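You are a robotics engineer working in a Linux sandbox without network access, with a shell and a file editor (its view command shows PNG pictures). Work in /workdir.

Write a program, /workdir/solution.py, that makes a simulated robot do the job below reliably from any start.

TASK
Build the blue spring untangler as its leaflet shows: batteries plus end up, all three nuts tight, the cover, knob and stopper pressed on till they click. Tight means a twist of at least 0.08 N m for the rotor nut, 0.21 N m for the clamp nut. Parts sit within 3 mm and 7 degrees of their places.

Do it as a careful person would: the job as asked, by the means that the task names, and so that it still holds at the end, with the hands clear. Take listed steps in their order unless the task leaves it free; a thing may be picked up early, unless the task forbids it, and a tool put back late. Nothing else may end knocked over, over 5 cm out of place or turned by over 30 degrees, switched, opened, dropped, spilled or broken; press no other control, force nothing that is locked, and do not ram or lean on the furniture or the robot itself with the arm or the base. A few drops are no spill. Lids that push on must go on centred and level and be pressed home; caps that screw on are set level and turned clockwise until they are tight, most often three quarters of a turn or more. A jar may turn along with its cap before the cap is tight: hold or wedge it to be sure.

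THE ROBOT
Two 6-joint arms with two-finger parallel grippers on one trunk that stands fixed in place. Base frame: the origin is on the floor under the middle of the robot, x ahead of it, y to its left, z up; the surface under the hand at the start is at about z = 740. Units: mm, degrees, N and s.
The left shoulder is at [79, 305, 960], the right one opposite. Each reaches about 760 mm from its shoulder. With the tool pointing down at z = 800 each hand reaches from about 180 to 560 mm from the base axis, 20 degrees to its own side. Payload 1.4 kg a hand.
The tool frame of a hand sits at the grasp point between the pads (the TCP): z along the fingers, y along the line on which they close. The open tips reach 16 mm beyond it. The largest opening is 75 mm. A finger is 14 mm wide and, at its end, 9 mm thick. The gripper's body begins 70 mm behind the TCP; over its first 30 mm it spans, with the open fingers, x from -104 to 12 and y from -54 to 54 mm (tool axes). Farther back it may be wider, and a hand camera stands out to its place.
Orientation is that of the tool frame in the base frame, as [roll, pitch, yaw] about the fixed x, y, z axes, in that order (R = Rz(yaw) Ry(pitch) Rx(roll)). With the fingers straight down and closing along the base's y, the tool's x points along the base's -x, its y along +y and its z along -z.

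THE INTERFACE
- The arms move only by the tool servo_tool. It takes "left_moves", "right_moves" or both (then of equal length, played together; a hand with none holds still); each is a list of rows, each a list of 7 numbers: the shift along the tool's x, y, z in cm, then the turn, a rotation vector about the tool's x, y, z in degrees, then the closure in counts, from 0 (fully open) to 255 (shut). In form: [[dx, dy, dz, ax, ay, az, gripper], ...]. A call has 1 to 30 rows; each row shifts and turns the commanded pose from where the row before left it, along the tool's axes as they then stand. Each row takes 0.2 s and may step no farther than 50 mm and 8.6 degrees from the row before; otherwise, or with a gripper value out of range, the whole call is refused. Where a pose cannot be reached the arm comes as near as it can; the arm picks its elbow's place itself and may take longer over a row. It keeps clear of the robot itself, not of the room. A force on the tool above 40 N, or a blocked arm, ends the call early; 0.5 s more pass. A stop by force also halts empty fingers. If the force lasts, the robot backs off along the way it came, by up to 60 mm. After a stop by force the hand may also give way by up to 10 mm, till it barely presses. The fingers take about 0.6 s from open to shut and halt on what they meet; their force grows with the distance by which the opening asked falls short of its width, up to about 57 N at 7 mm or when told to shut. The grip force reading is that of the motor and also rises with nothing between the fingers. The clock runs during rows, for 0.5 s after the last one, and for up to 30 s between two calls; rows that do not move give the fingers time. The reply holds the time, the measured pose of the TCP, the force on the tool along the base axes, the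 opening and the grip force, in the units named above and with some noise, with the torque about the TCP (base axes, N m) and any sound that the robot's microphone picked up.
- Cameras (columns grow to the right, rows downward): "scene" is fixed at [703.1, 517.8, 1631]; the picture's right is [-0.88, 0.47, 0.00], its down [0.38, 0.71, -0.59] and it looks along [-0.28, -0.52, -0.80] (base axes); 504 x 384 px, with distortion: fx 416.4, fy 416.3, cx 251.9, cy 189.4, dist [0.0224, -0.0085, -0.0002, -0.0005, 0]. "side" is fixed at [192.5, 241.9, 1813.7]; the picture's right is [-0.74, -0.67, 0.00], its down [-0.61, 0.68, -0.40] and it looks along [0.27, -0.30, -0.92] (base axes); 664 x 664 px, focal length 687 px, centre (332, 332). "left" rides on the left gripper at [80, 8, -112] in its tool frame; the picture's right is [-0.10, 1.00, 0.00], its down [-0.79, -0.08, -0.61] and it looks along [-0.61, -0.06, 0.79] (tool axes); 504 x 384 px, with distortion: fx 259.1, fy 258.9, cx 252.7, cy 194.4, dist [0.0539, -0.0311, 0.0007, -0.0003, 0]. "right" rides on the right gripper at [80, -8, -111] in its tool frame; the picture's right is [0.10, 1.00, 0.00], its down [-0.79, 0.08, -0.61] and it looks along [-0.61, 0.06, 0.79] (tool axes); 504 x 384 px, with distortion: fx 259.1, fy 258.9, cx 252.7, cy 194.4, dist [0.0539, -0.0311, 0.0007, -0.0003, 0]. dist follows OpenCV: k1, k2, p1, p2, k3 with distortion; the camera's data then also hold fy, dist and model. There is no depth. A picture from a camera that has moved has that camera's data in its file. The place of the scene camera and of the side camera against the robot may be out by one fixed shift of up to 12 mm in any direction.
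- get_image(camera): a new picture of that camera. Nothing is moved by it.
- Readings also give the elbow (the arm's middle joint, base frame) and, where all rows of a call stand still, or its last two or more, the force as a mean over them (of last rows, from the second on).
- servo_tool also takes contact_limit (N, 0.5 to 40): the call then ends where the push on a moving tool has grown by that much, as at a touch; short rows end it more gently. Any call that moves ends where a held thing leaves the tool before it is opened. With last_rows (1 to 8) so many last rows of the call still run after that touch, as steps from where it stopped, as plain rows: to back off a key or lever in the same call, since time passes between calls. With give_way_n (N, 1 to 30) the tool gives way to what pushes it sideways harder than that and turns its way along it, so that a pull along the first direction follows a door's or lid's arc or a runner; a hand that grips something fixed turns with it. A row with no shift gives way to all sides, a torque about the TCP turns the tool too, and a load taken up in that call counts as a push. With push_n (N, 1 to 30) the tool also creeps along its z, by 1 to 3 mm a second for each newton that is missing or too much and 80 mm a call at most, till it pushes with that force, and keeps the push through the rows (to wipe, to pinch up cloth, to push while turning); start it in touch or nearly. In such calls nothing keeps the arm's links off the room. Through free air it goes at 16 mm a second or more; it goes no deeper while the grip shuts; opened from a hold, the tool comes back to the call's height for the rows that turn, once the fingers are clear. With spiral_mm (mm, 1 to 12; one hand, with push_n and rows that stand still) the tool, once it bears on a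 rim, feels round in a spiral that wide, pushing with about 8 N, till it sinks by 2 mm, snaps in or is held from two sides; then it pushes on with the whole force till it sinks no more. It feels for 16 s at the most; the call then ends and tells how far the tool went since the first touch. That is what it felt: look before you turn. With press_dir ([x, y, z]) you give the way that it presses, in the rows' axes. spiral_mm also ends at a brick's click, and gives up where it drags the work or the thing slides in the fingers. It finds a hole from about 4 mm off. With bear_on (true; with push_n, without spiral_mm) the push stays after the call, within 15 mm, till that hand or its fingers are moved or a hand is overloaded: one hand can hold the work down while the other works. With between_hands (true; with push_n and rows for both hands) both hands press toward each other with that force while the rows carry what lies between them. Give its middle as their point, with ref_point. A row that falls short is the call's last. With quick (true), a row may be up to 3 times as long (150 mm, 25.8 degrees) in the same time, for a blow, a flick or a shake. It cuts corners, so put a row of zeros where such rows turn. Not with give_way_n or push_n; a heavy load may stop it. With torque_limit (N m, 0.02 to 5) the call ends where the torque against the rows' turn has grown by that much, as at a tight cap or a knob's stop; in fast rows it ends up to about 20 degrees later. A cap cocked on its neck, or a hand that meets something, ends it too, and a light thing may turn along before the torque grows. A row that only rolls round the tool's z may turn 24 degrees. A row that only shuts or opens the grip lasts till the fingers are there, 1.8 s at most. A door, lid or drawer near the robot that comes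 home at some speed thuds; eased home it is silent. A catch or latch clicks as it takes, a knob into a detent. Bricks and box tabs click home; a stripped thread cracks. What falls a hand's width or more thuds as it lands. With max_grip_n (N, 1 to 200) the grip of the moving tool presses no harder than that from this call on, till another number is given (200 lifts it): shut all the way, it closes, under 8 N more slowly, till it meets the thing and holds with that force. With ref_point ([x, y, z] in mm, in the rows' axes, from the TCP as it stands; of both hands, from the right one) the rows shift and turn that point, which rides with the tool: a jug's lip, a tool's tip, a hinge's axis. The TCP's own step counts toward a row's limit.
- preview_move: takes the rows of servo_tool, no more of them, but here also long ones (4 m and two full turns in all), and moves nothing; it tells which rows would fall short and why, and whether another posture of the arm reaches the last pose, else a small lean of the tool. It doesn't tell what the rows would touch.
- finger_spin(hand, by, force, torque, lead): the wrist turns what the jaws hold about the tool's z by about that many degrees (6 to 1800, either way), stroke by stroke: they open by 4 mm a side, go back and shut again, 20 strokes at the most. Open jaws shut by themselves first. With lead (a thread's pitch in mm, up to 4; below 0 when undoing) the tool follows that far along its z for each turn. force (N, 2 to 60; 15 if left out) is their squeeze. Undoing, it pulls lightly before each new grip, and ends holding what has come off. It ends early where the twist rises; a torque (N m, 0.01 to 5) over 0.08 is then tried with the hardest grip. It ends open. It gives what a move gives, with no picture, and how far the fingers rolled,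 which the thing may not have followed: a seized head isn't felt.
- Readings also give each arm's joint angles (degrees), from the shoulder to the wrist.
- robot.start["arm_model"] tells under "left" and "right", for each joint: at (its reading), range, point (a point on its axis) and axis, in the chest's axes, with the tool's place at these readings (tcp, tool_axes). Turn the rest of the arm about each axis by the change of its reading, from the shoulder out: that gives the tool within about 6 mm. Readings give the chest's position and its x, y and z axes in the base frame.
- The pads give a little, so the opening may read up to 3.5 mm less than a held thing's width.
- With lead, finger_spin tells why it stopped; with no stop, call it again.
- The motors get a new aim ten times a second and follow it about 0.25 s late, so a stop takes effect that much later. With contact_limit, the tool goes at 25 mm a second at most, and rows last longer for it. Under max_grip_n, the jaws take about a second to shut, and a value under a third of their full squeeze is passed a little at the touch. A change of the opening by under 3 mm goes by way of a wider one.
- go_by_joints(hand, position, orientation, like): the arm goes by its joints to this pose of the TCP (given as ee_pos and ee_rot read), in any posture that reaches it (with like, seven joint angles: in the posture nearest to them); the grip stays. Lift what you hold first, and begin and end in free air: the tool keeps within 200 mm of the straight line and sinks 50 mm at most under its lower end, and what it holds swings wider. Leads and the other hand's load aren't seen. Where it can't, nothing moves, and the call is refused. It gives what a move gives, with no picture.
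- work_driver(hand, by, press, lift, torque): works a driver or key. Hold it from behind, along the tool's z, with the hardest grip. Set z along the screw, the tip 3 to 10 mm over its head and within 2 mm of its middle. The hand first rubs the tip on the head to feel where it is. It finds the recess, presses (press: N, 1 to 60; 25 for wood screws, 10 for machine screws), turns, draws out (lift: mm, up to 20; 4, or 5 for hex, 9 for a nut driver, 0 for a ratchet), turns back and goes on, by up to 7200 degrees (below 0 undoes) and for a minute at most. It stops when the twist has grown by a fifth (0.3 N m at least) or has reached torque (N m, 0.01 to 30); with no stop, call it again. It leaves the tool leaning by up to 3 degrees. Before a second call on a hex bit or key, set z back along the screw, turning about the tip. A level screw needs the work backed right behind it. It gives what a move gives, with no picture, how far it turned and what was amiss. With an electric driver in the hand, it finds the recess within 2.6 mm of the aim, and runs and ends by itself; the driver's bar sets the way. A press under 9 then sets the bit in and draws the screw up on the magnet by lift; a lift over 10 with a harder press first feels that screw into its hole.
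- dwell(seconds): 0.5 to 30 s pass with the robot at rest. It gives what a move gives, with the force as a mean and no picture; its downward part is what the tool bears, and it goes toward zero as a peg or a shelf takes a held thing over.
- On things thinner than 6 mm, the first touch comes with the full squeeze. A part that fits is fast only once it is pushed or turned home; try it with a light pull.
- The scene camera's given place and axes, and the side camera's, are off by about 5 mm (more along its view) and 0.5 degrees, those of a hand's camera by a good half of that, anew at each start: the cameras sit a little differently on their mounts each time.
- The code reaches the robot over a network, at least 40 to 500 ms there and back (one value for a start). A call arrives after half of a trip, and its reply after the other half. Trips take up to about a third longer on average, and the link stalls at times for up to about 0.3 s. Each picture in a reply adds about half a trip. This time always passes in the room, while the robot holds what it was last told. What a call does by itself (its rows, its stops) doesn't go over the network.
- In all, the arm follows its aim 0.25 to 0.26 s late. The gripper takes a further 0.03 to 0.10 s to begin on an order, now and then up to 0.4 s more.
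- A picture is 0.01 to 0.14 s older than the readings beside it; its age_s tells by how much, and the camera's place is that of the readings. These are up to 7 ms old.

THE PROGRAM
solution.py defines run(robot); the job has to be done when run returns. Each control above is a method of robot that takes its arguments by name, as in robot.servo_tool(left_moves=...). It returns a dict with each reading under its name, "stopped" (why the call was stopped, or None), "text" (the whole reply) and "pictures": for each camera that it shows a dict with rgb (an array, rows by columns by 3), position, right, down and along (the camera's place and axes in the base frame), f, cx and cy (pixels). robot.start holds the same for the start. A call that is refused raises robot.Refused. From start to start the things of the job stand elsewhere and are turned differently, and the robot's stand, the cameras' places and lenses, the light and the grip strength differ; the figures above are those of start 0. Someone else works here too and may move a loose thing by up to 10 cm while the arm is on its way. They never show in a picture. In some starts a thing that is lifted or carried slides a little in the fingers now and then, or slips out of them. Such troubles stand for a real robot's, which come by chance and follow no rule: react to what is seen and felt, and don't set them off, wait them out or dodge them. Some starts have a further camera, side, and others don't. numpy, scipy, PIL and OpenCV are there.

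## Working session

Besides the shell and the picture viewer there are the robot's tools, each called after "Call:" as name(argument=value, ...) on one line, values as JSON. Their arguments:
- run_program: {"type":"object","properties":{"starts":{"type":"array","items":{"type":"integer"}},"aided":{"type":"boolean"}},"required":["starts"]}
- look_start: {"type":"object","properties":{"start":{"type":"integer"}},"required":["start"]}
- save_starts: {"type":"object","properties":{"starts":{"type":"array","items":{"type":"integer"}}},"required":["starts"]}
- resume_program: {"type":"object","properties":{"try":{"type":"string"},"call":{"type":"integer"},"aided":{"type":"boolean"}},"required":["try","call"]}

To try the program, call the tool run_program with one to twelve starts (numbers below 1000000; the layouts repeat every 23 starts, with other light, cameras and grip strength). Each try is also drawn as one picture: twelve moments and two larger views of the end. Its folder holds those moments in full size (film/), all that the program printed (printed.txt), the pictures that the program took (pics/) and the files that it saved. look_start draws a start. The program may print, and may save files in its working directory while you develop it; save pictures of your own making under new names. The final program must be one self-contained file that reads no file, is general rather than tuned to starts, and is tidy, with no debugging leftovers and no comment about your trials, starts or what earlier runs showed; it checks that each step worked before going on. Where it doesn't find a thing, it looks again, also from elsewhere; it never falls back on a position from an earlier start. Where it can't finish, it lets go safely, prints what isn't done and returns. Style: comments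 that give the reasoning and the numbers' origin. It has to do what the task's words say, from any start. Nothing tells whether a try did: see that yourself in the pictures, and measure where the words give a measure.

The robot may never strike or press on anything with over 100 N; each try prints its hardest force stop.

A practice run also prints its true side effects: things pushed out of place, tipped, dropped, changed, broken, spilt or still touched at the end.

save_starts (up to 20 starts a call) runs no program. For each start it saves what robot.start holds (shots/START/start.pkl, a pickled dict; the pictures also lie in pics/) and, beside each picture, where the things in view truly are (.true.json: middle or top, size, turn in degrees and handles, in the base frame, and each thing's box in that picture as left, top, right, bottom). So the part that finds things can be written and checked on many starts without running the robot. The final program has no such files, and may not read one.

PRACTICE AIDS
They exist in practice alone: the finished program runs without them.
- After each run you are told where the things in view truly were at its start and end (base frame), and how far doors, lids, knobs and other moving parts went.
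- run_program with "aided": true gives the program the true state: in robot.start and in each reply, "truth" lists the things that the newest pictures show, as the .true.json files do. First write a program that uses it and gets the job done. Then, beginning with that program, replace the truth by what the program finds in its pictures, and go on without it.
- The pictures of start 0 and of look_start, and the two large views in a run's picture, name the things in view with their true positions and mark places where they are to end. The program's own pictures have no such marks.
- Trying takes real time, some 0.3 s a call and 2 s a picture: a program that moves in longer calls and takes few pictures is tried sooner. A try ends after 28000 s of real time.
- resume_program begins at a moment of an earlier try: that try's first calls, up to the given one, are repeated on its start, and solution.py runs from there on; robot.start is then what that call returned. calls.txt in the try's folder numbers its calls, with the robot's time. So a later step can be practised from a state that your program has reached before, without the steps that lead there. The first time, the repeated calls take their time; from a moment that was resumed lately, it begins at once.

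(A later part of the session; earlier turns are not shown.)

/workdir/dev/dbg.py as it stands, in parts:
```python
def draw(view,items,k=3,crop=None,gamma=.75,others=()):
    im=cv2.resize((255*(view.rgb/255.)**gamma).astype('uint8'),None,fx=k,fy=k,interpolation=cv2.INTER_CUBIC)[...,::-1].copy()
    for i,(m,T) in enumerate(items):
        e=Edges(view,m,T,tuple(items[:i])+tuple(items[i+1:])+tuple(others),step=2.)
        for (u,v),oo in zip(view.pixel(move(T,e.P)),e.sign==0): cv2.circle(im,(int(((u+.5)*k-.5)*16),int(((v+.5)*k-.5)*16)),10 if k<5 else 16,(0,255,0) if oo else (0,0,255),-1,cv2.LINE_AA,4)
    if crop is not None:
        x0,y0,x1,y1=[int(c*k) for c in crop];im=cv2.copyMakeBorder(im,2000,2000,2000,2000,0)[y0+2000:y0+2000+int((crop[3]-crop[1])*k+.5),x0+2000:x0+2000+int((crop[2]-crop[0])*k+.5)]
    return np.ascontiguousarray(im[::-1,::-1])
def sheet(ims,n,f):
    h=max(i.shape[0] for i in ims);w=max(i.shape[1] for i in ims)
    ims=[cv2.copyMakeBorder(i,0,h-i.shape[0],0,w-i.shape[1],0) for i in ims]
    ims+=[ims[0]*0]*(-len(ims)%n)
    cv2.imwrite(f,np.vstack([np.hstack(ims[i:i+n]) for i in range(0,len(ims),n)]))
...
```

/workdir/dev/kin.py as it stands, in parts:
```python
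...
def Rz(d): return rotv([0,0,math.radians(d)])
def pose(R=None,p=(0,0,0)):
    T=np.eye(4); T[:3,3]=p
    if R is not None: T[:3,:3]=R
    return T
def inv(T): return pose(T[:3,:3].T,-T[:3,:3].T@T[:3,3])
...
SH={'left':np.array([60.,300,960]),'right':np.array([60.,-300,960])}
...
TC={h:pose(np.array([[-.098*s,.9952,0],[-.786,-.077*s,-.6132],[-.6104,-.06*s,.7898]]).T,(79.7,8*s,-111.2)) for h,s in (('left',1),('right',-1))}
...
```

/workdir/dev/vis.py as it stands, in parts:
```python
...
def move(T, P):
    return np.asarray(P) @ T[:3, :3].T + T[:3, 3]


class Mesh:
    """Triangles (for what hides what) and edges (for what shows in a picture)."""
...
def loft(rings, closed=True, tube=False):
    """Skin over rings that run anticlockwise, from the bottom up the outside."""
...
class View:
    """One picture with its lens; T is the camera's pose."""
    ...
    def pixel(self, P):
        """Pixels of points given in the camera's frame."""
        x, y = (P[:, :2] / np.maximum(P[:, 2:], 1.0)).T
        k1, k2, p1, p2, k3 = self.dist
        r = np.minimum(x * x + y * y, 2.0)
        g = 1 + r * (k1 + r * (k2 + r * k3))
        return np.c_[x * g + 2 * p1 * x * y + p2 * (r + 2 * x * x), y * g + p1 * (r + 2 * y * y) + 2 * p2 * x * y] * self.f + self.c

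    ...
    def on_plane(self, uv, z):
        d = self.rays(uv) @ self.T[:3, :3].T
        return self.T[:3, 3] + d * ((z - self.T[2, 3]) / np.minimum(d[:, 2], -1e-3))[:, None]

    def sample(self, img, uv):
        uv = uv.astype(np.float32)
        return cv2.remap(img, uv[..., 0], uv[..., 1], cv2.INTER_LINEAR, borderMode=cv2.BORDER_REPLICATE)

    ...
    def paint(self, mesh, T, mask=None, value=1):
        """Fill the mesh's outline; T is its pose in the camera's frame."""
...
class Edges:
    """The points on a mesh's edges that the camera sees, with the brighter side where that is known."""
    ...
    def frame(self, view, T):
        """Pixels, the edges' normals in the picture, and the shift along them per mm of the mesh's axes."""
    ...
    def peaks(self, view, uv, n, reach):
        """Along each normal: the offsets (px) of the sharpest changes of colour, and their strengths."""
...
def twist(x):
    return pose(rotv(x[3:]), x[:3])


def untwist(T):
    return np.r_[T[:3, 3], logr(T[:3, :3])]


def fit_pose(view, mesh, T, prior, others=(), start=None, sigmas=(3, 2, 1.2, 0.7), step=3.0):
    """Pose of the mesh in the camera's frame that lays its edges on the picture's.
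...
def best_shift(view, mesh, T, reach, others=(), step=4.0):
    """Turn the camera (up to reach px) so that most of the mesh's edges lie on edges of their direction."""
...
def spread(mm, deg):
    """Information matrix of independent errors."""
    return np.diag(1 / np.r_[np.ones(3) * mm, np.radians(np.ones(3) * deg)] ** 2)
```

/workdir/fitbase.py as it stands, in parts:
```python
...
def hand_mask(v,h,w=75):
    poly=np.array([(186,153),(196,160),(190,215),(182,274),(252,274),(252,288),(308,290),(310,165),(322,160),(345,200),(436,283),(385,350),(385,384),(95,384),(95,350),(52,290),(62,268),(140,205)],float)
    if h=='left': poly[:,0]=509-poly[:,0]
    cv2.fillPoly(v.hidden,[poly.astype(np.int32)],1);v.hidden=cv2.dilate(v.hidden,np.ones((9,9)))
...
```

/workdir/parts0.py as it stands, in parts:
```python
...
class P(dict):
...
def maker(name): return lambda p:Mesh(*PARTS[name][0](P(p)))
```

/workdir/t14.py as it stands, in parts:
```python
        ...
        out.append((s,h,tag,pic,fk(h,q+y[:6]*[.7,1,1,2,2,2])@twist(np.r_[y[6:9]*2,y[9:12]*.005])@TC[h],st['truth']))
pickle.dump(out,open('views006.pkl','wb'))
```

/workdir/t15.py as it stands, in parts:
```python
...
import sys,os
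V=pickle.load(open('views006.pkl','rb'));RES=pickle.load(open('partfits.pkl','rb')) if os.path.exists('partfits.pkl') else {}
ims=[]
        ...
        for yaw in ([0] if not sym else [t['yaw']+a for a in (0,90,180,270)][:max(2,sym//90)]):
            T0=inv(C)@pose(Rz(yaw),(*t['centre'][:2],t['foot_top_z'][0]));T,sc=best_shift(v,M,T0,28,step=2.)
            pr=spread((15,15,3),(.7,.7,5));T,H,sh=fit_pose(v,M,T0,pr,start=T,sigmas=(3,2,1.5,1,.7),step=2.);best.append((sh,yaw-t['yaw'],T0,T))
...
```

View /workdir/v/a.png

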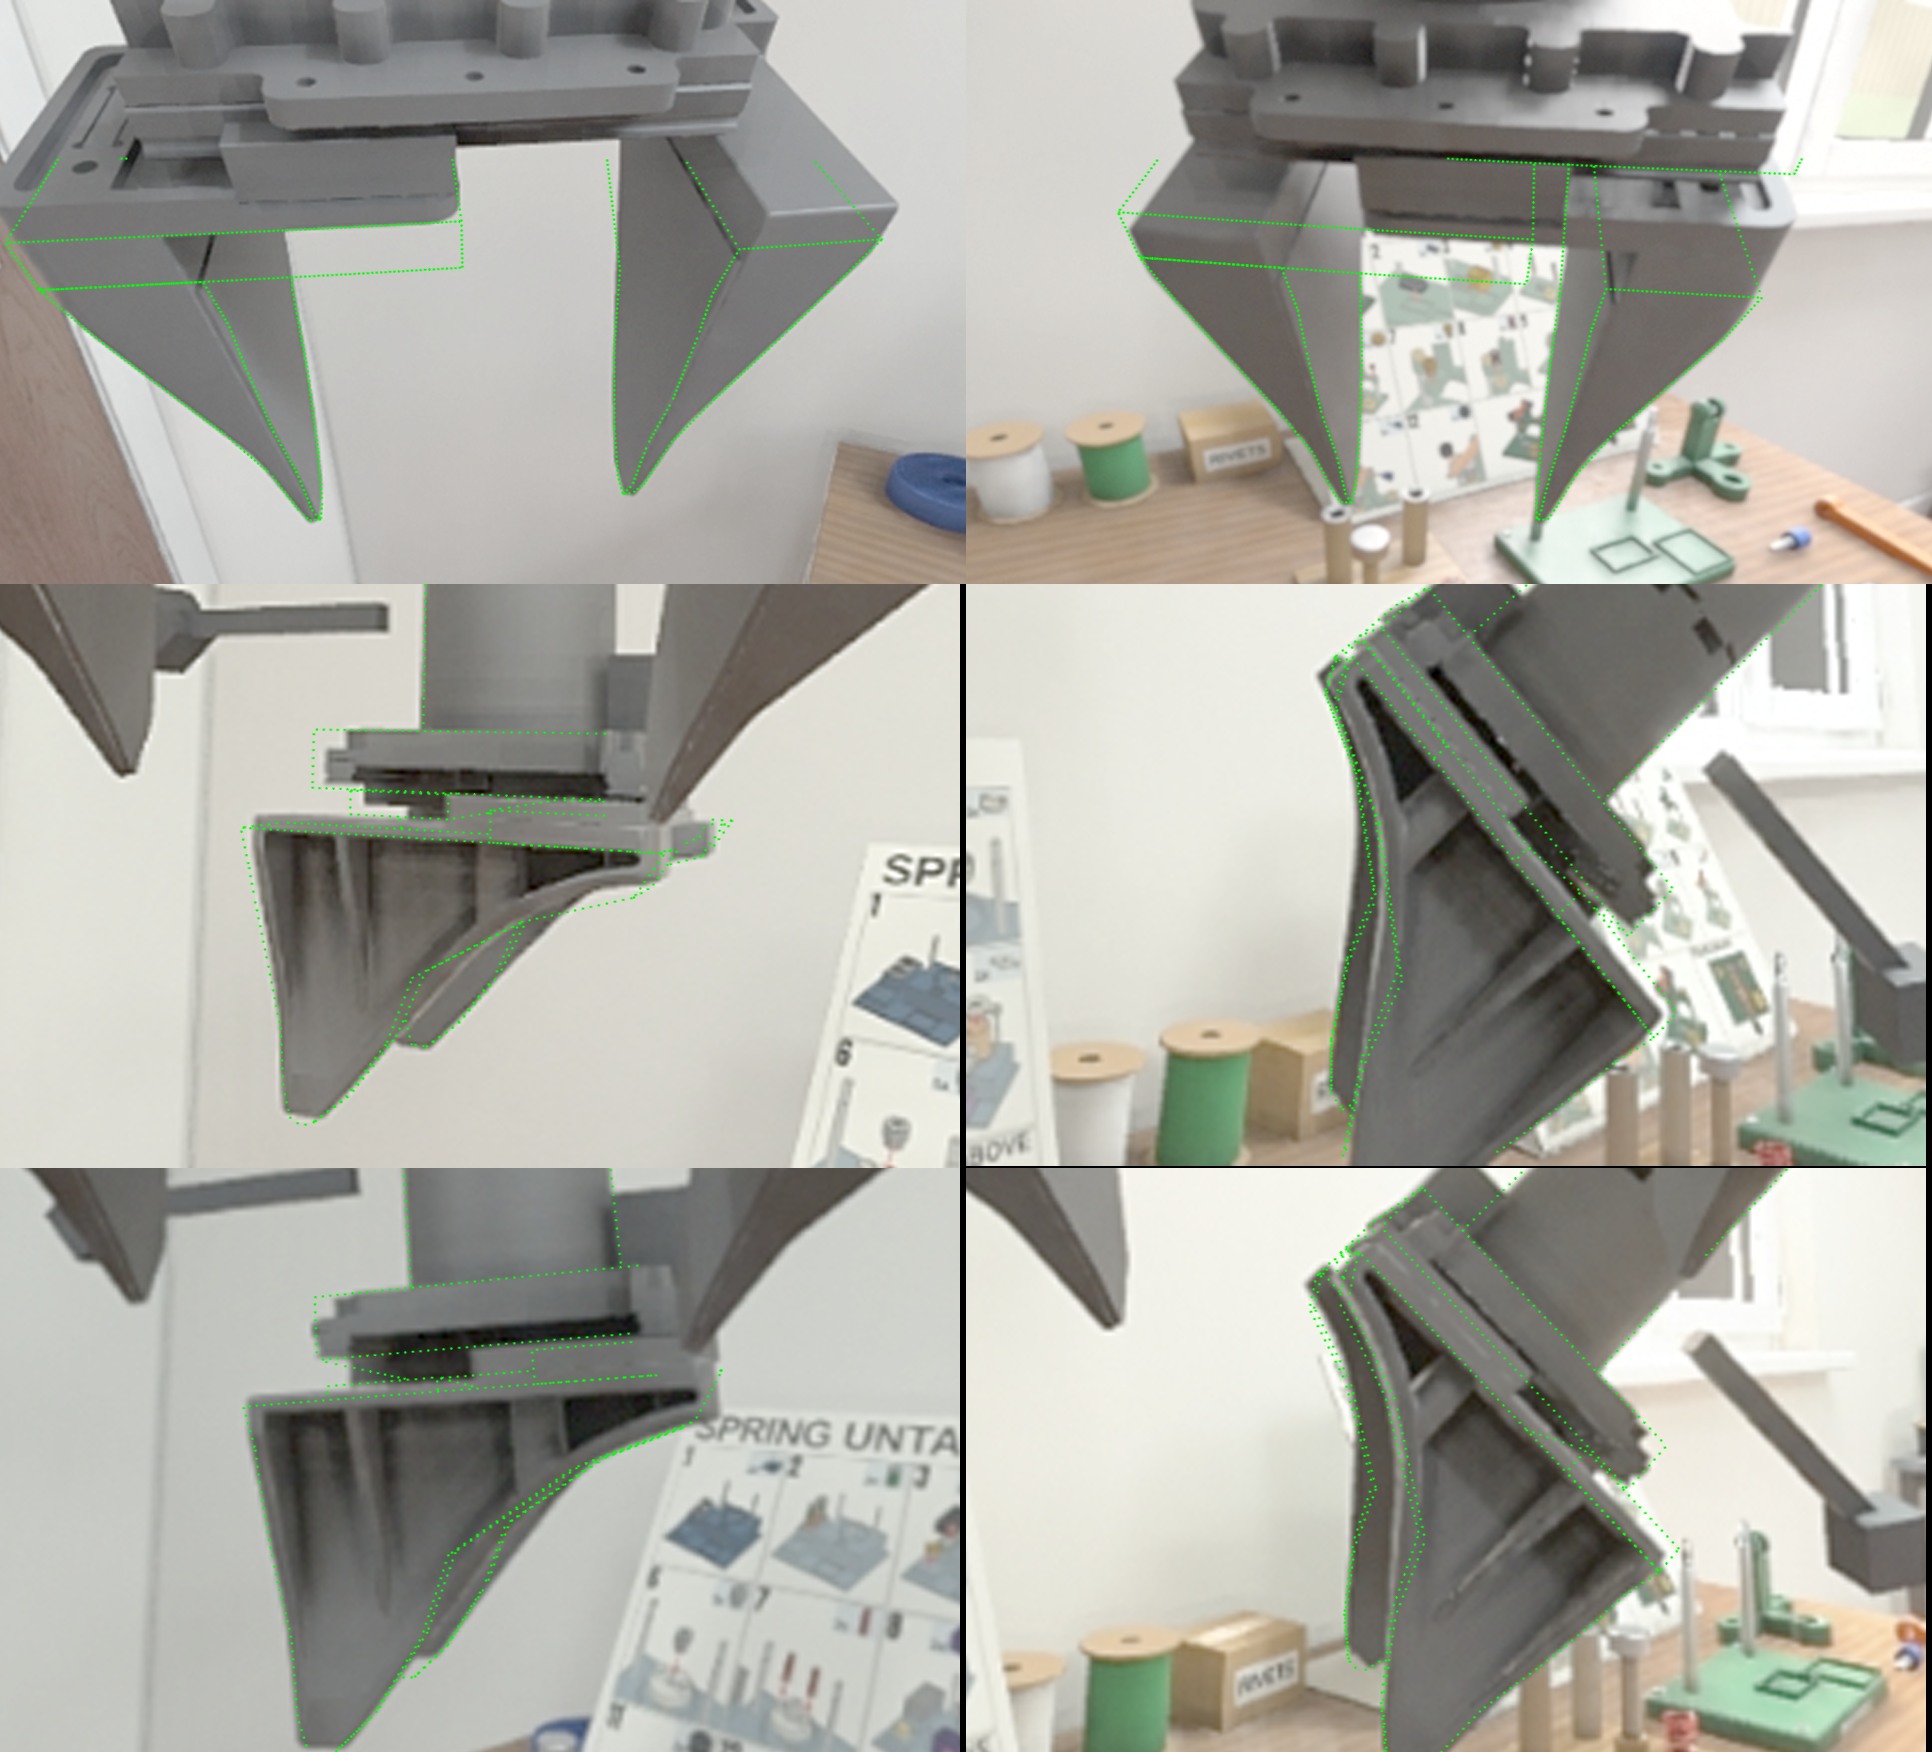

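```bash
cd /workdir; cat > t19.py <<'E'
exec(open('parts0.py').read())
ZS=(16,7,-12,-35,-56)
p=dict(tz=15,g=0,a0=4.5,a1=6,a2=7.5,a3=9.5,a4=12,b0=4.5,b1=11,b2=24,b3=42,b4=75,t0=2,t1=3.,t2=6.5,t3=13,t4=19)
def finger(p,s,w):
    rings=[]
    for k,z in reversed(list(enumerate((p.tz,)+ZS[1:]))):
        a,b,t=(p[c+str(k)] for c in 'abt');y=w/2+p.g
        ring=[(a,y,z),(a,y+t,z),(-b,y+t*.5,z),(-b,y,z)];ring=np.array(ring)*[1,s,1];rings.append(ring[::s])
    return loft(rings)
def hand_mesh(p,w):
    p=P(p);return Mesh(finger(p,1,w),finger(p,-1,w))
groups=[]
for s in (2,6,8,20):
    st,LOG,FR=pickle.load(open(f'runs/008_start{s}/log.pkl','rb'))
    for hh in SH:
        vs=[]
        for h,tag,r,pic,n in LOG:
            if tag!='finger' or r[h+'_width']<10 or h!=hh: continue
            v=View(pic);v.hidden[240:]=1;vs.append((v,r[h+'_width']))
        T=inv(TC[hh]);groups.append(dict(vs=vs,T=T,T0=T))
# pose error is a shift and turn of the camera
free=[k for k in p if k not in('b0','b1','b2','b3','b4','a4')];p0=dict(p)
for s in (3,3,2.5,2,2,1.5,1.5,1.2,1,1,.8,.8):
    A=np.eye(len(free))/2**2;b=-np.array([p[k]-p0[k] for k in free])/2**2;rs=[]
    M=hand_mesh(p,50);dV=np.stack([(hand_mesh({**p,k:p[k]+.02},50).V-M.V)/.02 for k in free],2);sol=[]
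    for g in groups:
        pr=spread(1.5,.3);Hh=pr.copy();C=0;gb=-pr@untwist(inv(g['T0'])@g['T']);X=g['T']
        for v,w in g['vs']:
            M=hand_mesh(p,w);E=Edges(v,M,X,(),3,shade=False);uv,n,G=E.frame(v,X)
            m=v.paint(M,X);sil=(v.sample(m.astype(np.float32),(uv+2*n)[None])[0]<.5)|(v.sample(m.astype(np.float32),(uv-2*n)[None])[0]<.5)
            e,t,Pp=E.ends,E.t,E.P;dP=dV[e[:,0]]*(1-t[:,:,None])+dV[e[:,1]]*t[:,:,None]
            where,power=E.peaks(v,uv,n,math.ceil(2.5*s))
            w=power**2/(power**2+25)*np.sqrt(power/10)*np.exp(-.5*(where/s)**2);m=w.sum(1);r=(w*where).sum(1)/(m+1e-9);W=m/(m+.3)*sil
            J=np.c_[G,np.cross(Pp,G)];Js=np.einsum('ni,nik->nk',G,dP);rs.append((W*r*r).sum()/W.sum())
            Hh+=J.T@(J*W[:,None]);C=C+Js.T@(J*W[:,None]);gb+=J.T@(W*r);A+=Js.T@(Js*W[:,None]);b+=Js.T@(W*r)
        Hp=np.linalg.inv(Hh);A-=C@Hp@C.T;b-=C@Hp@gb;sol.append((Hp,gb,C))
    d=np.clip(np.linalg.solve(A,b),-2,2)
    for g,(Hp,gb,C) in zip(groups,sol): g['T']=g['T']@twist(Hp@(gb-C.T@d))
    for k,x in zip(free,d): p[k]+=float(x)
print({k:round(x,1) for k,x in p.items()},np.sqrt(np.mean(rs)));pickle.dump(p,open('handfit.pkl','wb'))
for g in groups: print(untwist(inv(g['T0'])@g['T'])*[1,1,1,57,57,57])
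ims=[draw(g['vs'][k][0],[(hand_mesh(p,g['vs'][k][1]),g['T'])],4,(130,140,370,250),gamma=.5) for g,k in ((groups[4],0),(groups[5],3))]
sheet(ims,2,'v/a.png')
E
time OMP_NUM_THREADS=1 python t19.py
```

```text
{'tz': 16.1, 'g': 0.4, 'a0': 8.2, 'a1': 8.5, 'a2': 9.2, 'a3': 8.9, 'a4': 12, 'b0': 4.5, 'b1': 11, 'b2': 24, 'b3': 42, 'b4': 75, 't0': 2.5, 't1': 4.0, 't2': 7.0, 't3': 16.9, 't4': 22.8} 0.32728060233366146
[-0.91 -0.51  2.63  0.18  0.22  0.27]
[-3.71  2.79 -1.89  0.08  0.29  0.04]
[ 3.49 -1.95 -4.88 -0.11  0.1   0.35]
[-4.99  1.78 -2.96 -0.07  0.12 -0.14]
[-4.62  0.69  0.81 -0.14 -0.07 -0.01]
[-5.22 -0.71  4.07 -0.02  0.31  0.02]
[-5.96 -1.62  0.93  0.39  0.03  0.27]
[-1.11  0.88 -0.09 -0.19  0.35 -0.07]
real	0m5.613s
user	0m4.995s
sys	0m0.390s
```

View /workdir/v/a.png

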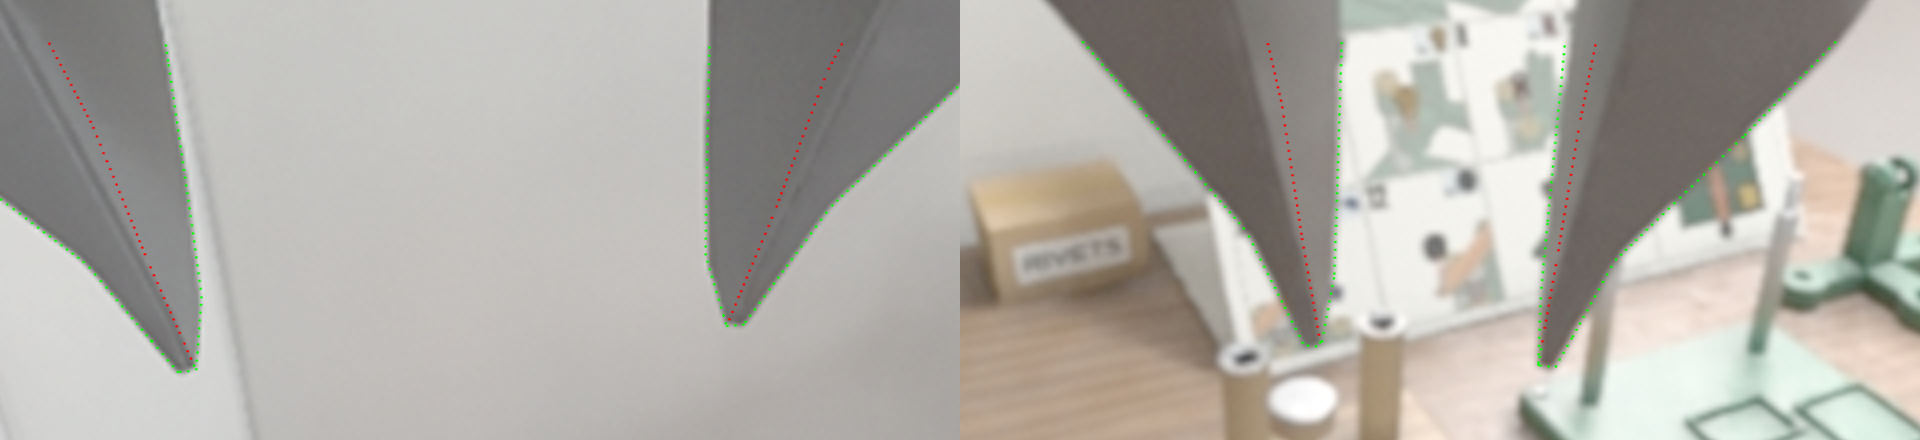

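```bash
cd /workdir
cat > t20.py <<'E'
exec(open('parts0.py').read())
V=pickle.load(open('views006.pkl','rb'));RES=pickle.load(open('partfits.pkl','rb'));MS={n:maker(n)(RES[n]) for n in RES}
F={};rng=np.random.default_rng(0);W=[]
for s,h,tag,pic,C,truth in V[::2]:
    v=View(pic,C);hand_mask(v,h);L=np.log(cv2.GaussianBlur(v.rgb.astype(np.float32),(0,0),.7)+10)
    f=np.dstack([L[...,0]-L[...,1],L[...,2]-L[...,1],L.mean(2)])
    g=np.mgrid[0:384,0:504][::-1].reshape(2,-1).T;Pw=v.on_plane(g,740).reshape(384,504,3)
    tab=(Pw[...,0]>260)&(Pw[...,0]<640)&(abs(Pw[...,1])<550)&(v.hidden==0)
    if tab.sum()<30000: continue
    wood=np.median(f[tab],0);W.append((s,h,*wood));f=f-wood
    for t in truth:
        if t['tilt']>5: continue
        M=MS[t['name']];c=move(inv(C),t['centre'])
        if c[2]<60 or c[2]>400: continue
        T0=inv(C)@pose(Rz(t['yaw']+90),(*t['centre'][:2],t['foot_top_z'][0]))
        if not v.free(v.pixel(move(T0,M.V))).all(): continue
        T,sc=best_shift(v,M,T0,12,step=2.);T,H,sh=fit_pose(v,M,T0,spread((8,8,3),(.7,.7,5)),start=T,sigmas=(2,1,.7),step=2.)
        if sh<.75: continue
        m=cv2.erode(v.paint(M,T),np.ones((3,3)))>0;x=f[m]
        if len(x): F.setdefault(t['name'],[]).append(x[rng.integers(len(x),size=60)])
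    x=f[tab];F.setdefault('table',[]).append(x[rng.integers(len(x),size=100)])
W=np.array([w[2:] for w in W]);print(W.mean(0),W.std(0))
pickle.dump(F,open('colours.pkl','wb'))
ims=[]
for k,x in F.items():
    x=np.vstack(x);im=np.full((400,480,3),255,'uint8');cv2.line(im,(200,0),(200,400),(200,200,200));cv2.line(im,(0,170),(480,170),(200,200,200))
    for a,b,l in x: cv2.circle(im,(int(200+a*150),int(170-b*110)),1,(int(np.clip(128-l*170,0,255)),60,int(np.clip(128+l*170,0,255))),-1)
    cv2.putText(im,k,(5,20),0,.7,(0,0,0),2);ims.append(im);print(k,len(x)//60,*[np.percentile(x[:,j],[10,50,90]) for j in range(3)])
sheet(ims,4,'v/a.png')
E
time OMP_NUM_THREADS=1 python t20.py
```

```text
[ 0.2  -0.2   4.59] [0.05 0.05 0.13]
beater peg 39 [0.51 0.79 0.91] [-0.07  0.08  0.17] [-1.13 -0.56  0.05]
battery cover 17 [-0.25 -0.2  -0.11] [0.14 0.21 0.26] [-0.92 -0.46 -0.06]
speed knob 25 [-0.06 -0.01  0.06] [-1.5  -1.12 -0.64] [-0.57  0.07  0.46]
rotor nut 32 [-0.24 -0.11  0.04] [-0.06  0.1   0.22] [-0.61 -0.08  0.61]
table 130 [-0.44  0.    0.06] [-0.11  0.    0.42] [-0.47 -0.    0.34]
battery cell 38 [-1.05 -0.75 -0.14] [-0.44 -0.32  0.2 ] [-0.68 -0.32  0.44]
spacer ring 15 [0.02 0.11 0.27] [-1.03 -0.7  -0.39] [-1.09 -0.59 -0.01]
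beater rotor 15 [-0.25 -0.22 -0.17] [0.13 0.19 0.24] [0.12 0.58 0.87]
clamp nut 32 [-0.25 -0.21 -0.11] [0.11 0.21 0.28] [-1.14 -0.49 -0.03]
spring cup 8 [0.05 0.15 0.23] [0.73 0.95 1.06] [-0.75 -0.3   0.08]
drum plate 12 [-0.25 -0.22 -0.17] [0.18 0.21 0.25] [0.18 0.84 1.05]
feed hopper 8 [0.43 0.8  1.05] [0.01 0.14 0.23] [-1.34 -0.54  0.02]
untangler drum 9 [0.25 0.3  0.41] [-1.24 -1.03 -0.58] [-0.8  -0.27  0.08]
outlet chute 5 [-0.29 -0.22 -0.03] [0.03 0.21 0.26] [-0.49  0.02  0.57]
real	0m25.380s
user	0m24.165s
sys	0m1.110s
```

View /workdir/v/a.png

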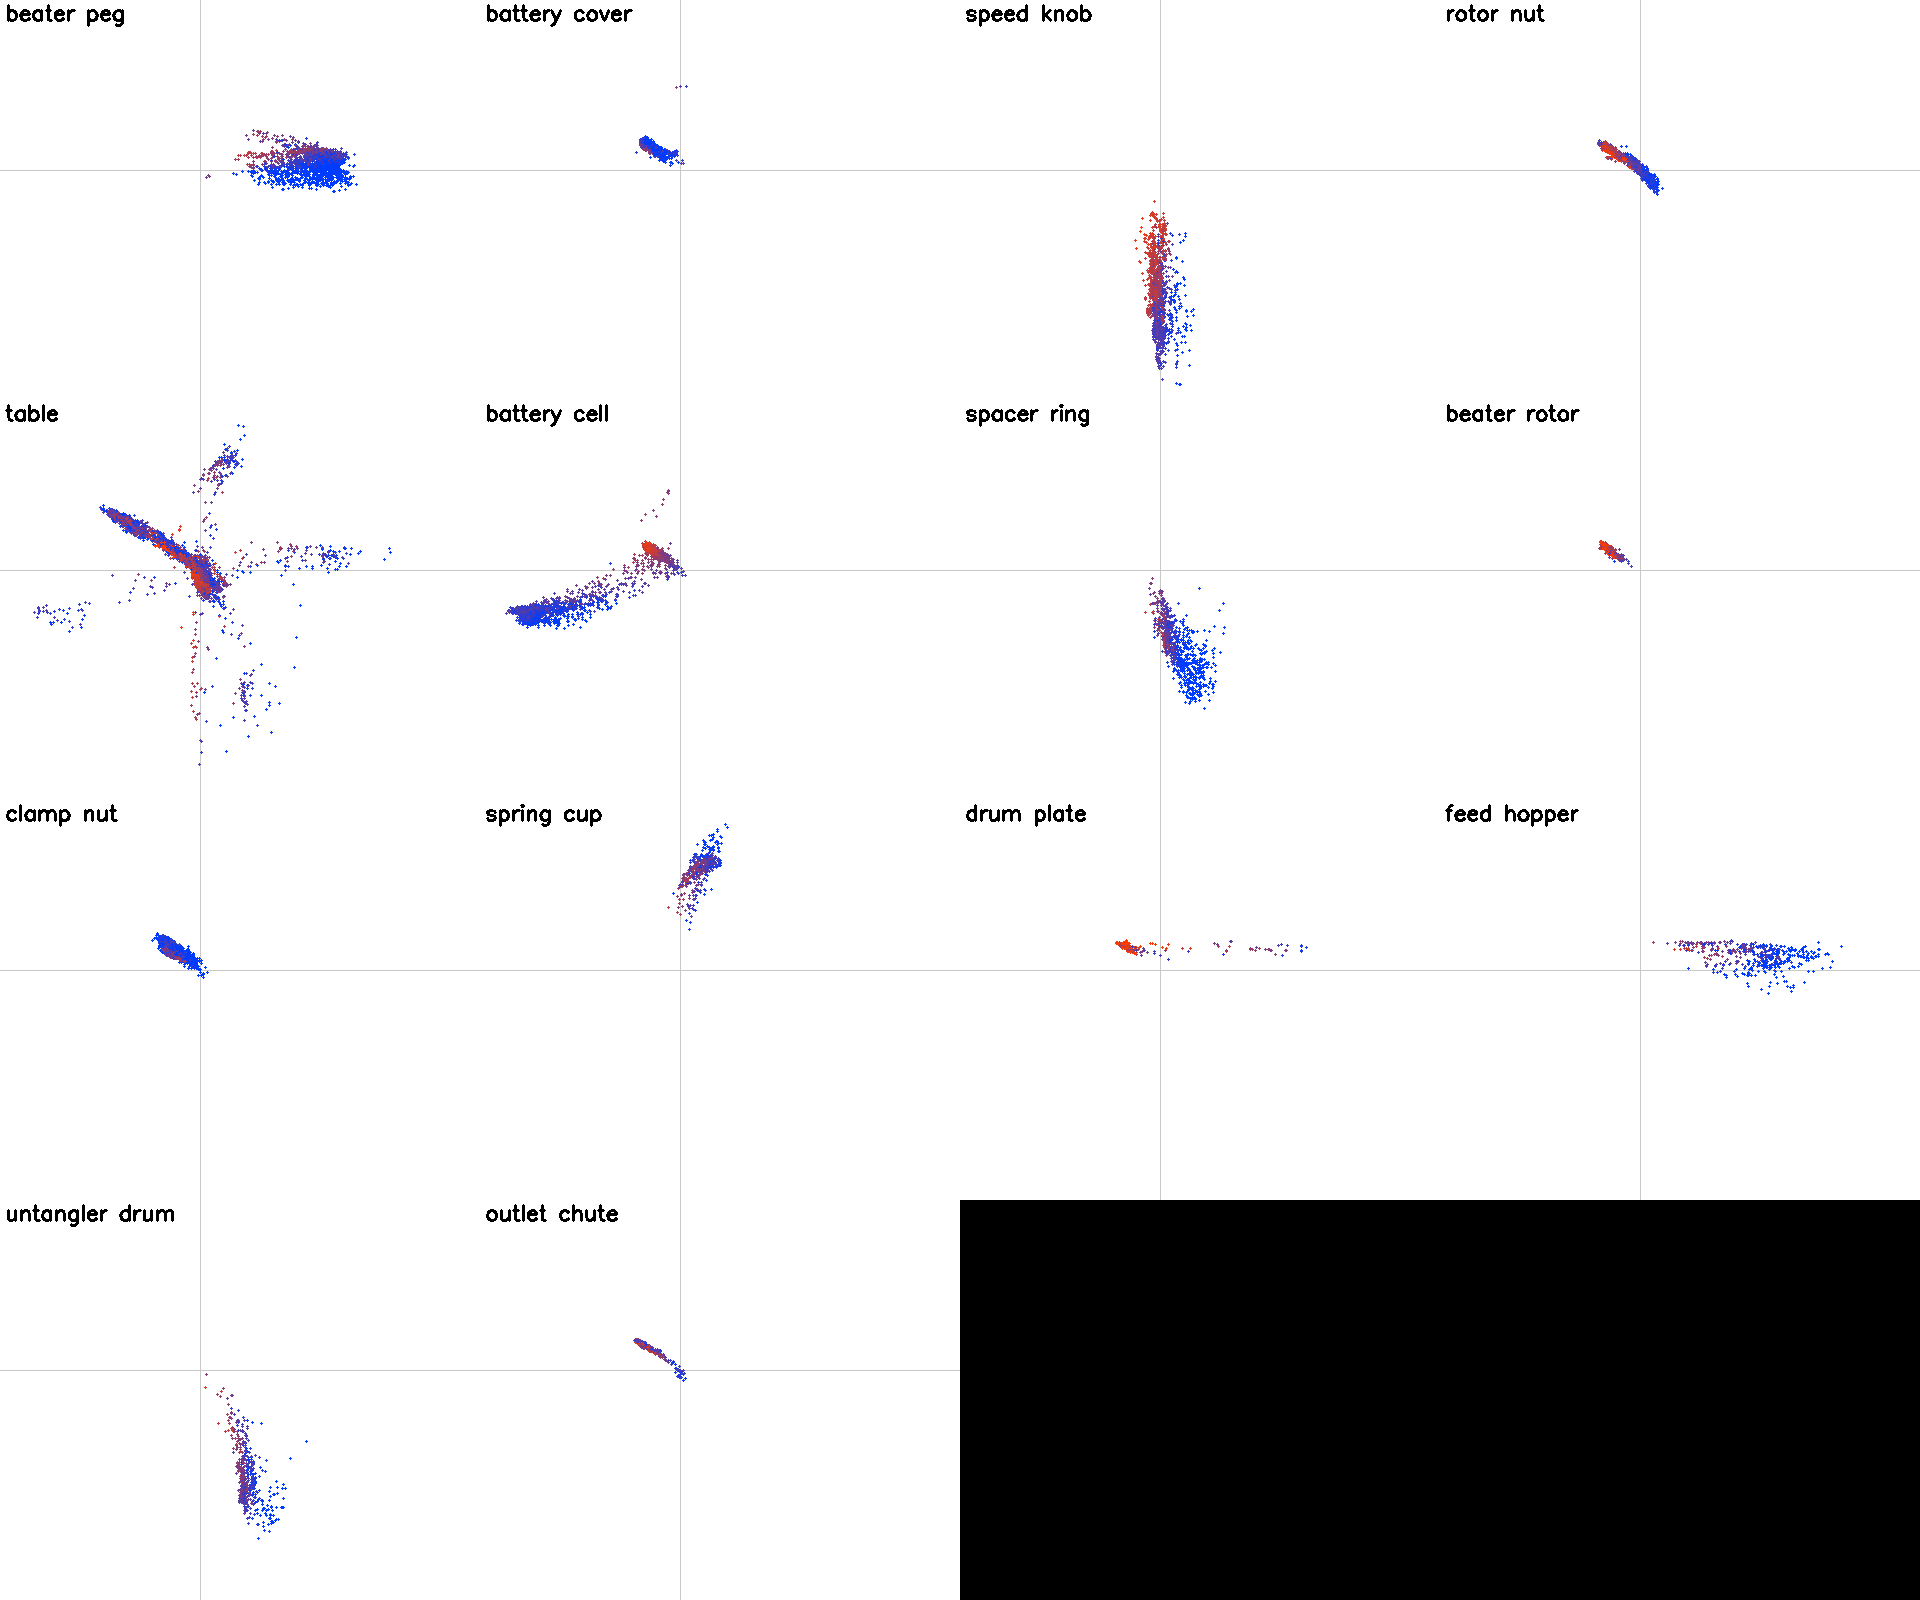

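```bash
cd /workdir; ls; wc -l dev/*.py *.py
```

```text
basefits.pkl
basefits2.pkl
basefits3.pkl
closeups.pkl
colours.pkl
dev
fitbase.py
fitbase2.py
hand0.py
handfit.pkl
partfits.pkl
parts0.py
pics
rp.py
runs
shots
solution.py
start0
t1.py
t10.py
t11.py
t12.py
t13.py
t14.py
t15.py
t16.py
t17.py
t18.py
t19.py
t2.py
t20.py
t3.py
t4.py
t5.py
t6.py
t7.py
t8.pkl
t8.py
t9.py
v
views006.pkl
   14 dev/dbg.py
   29 dev/ex1.py
   55 dev/ex2.py
   53 dev/ex3.py
   50 dev/ex4.py
   57 dev/kin.py
   20 dev/shape.py
  283 dev/vis.py
   45 fitbase.py
   20 fitbase2.py
   11 hand0.py
   30 parts0.py
    2 rp.py
  107 solution.py
   10 t1.py
   30 t10.py
   11 t11.py
   10 t12.py
   15 t13.py
   21 t14.py
   30 t15.py
   16 t16.py
   13 t17.py
    8 t18.py
   43 t19.py
   26 t2.py
   29 t20.py
   19 t3.py
    3 t4.py
   23 t5.py
   22 t6.py
    9 t7.py
   25 t8.py
    8 t9.py
 1147 total
```

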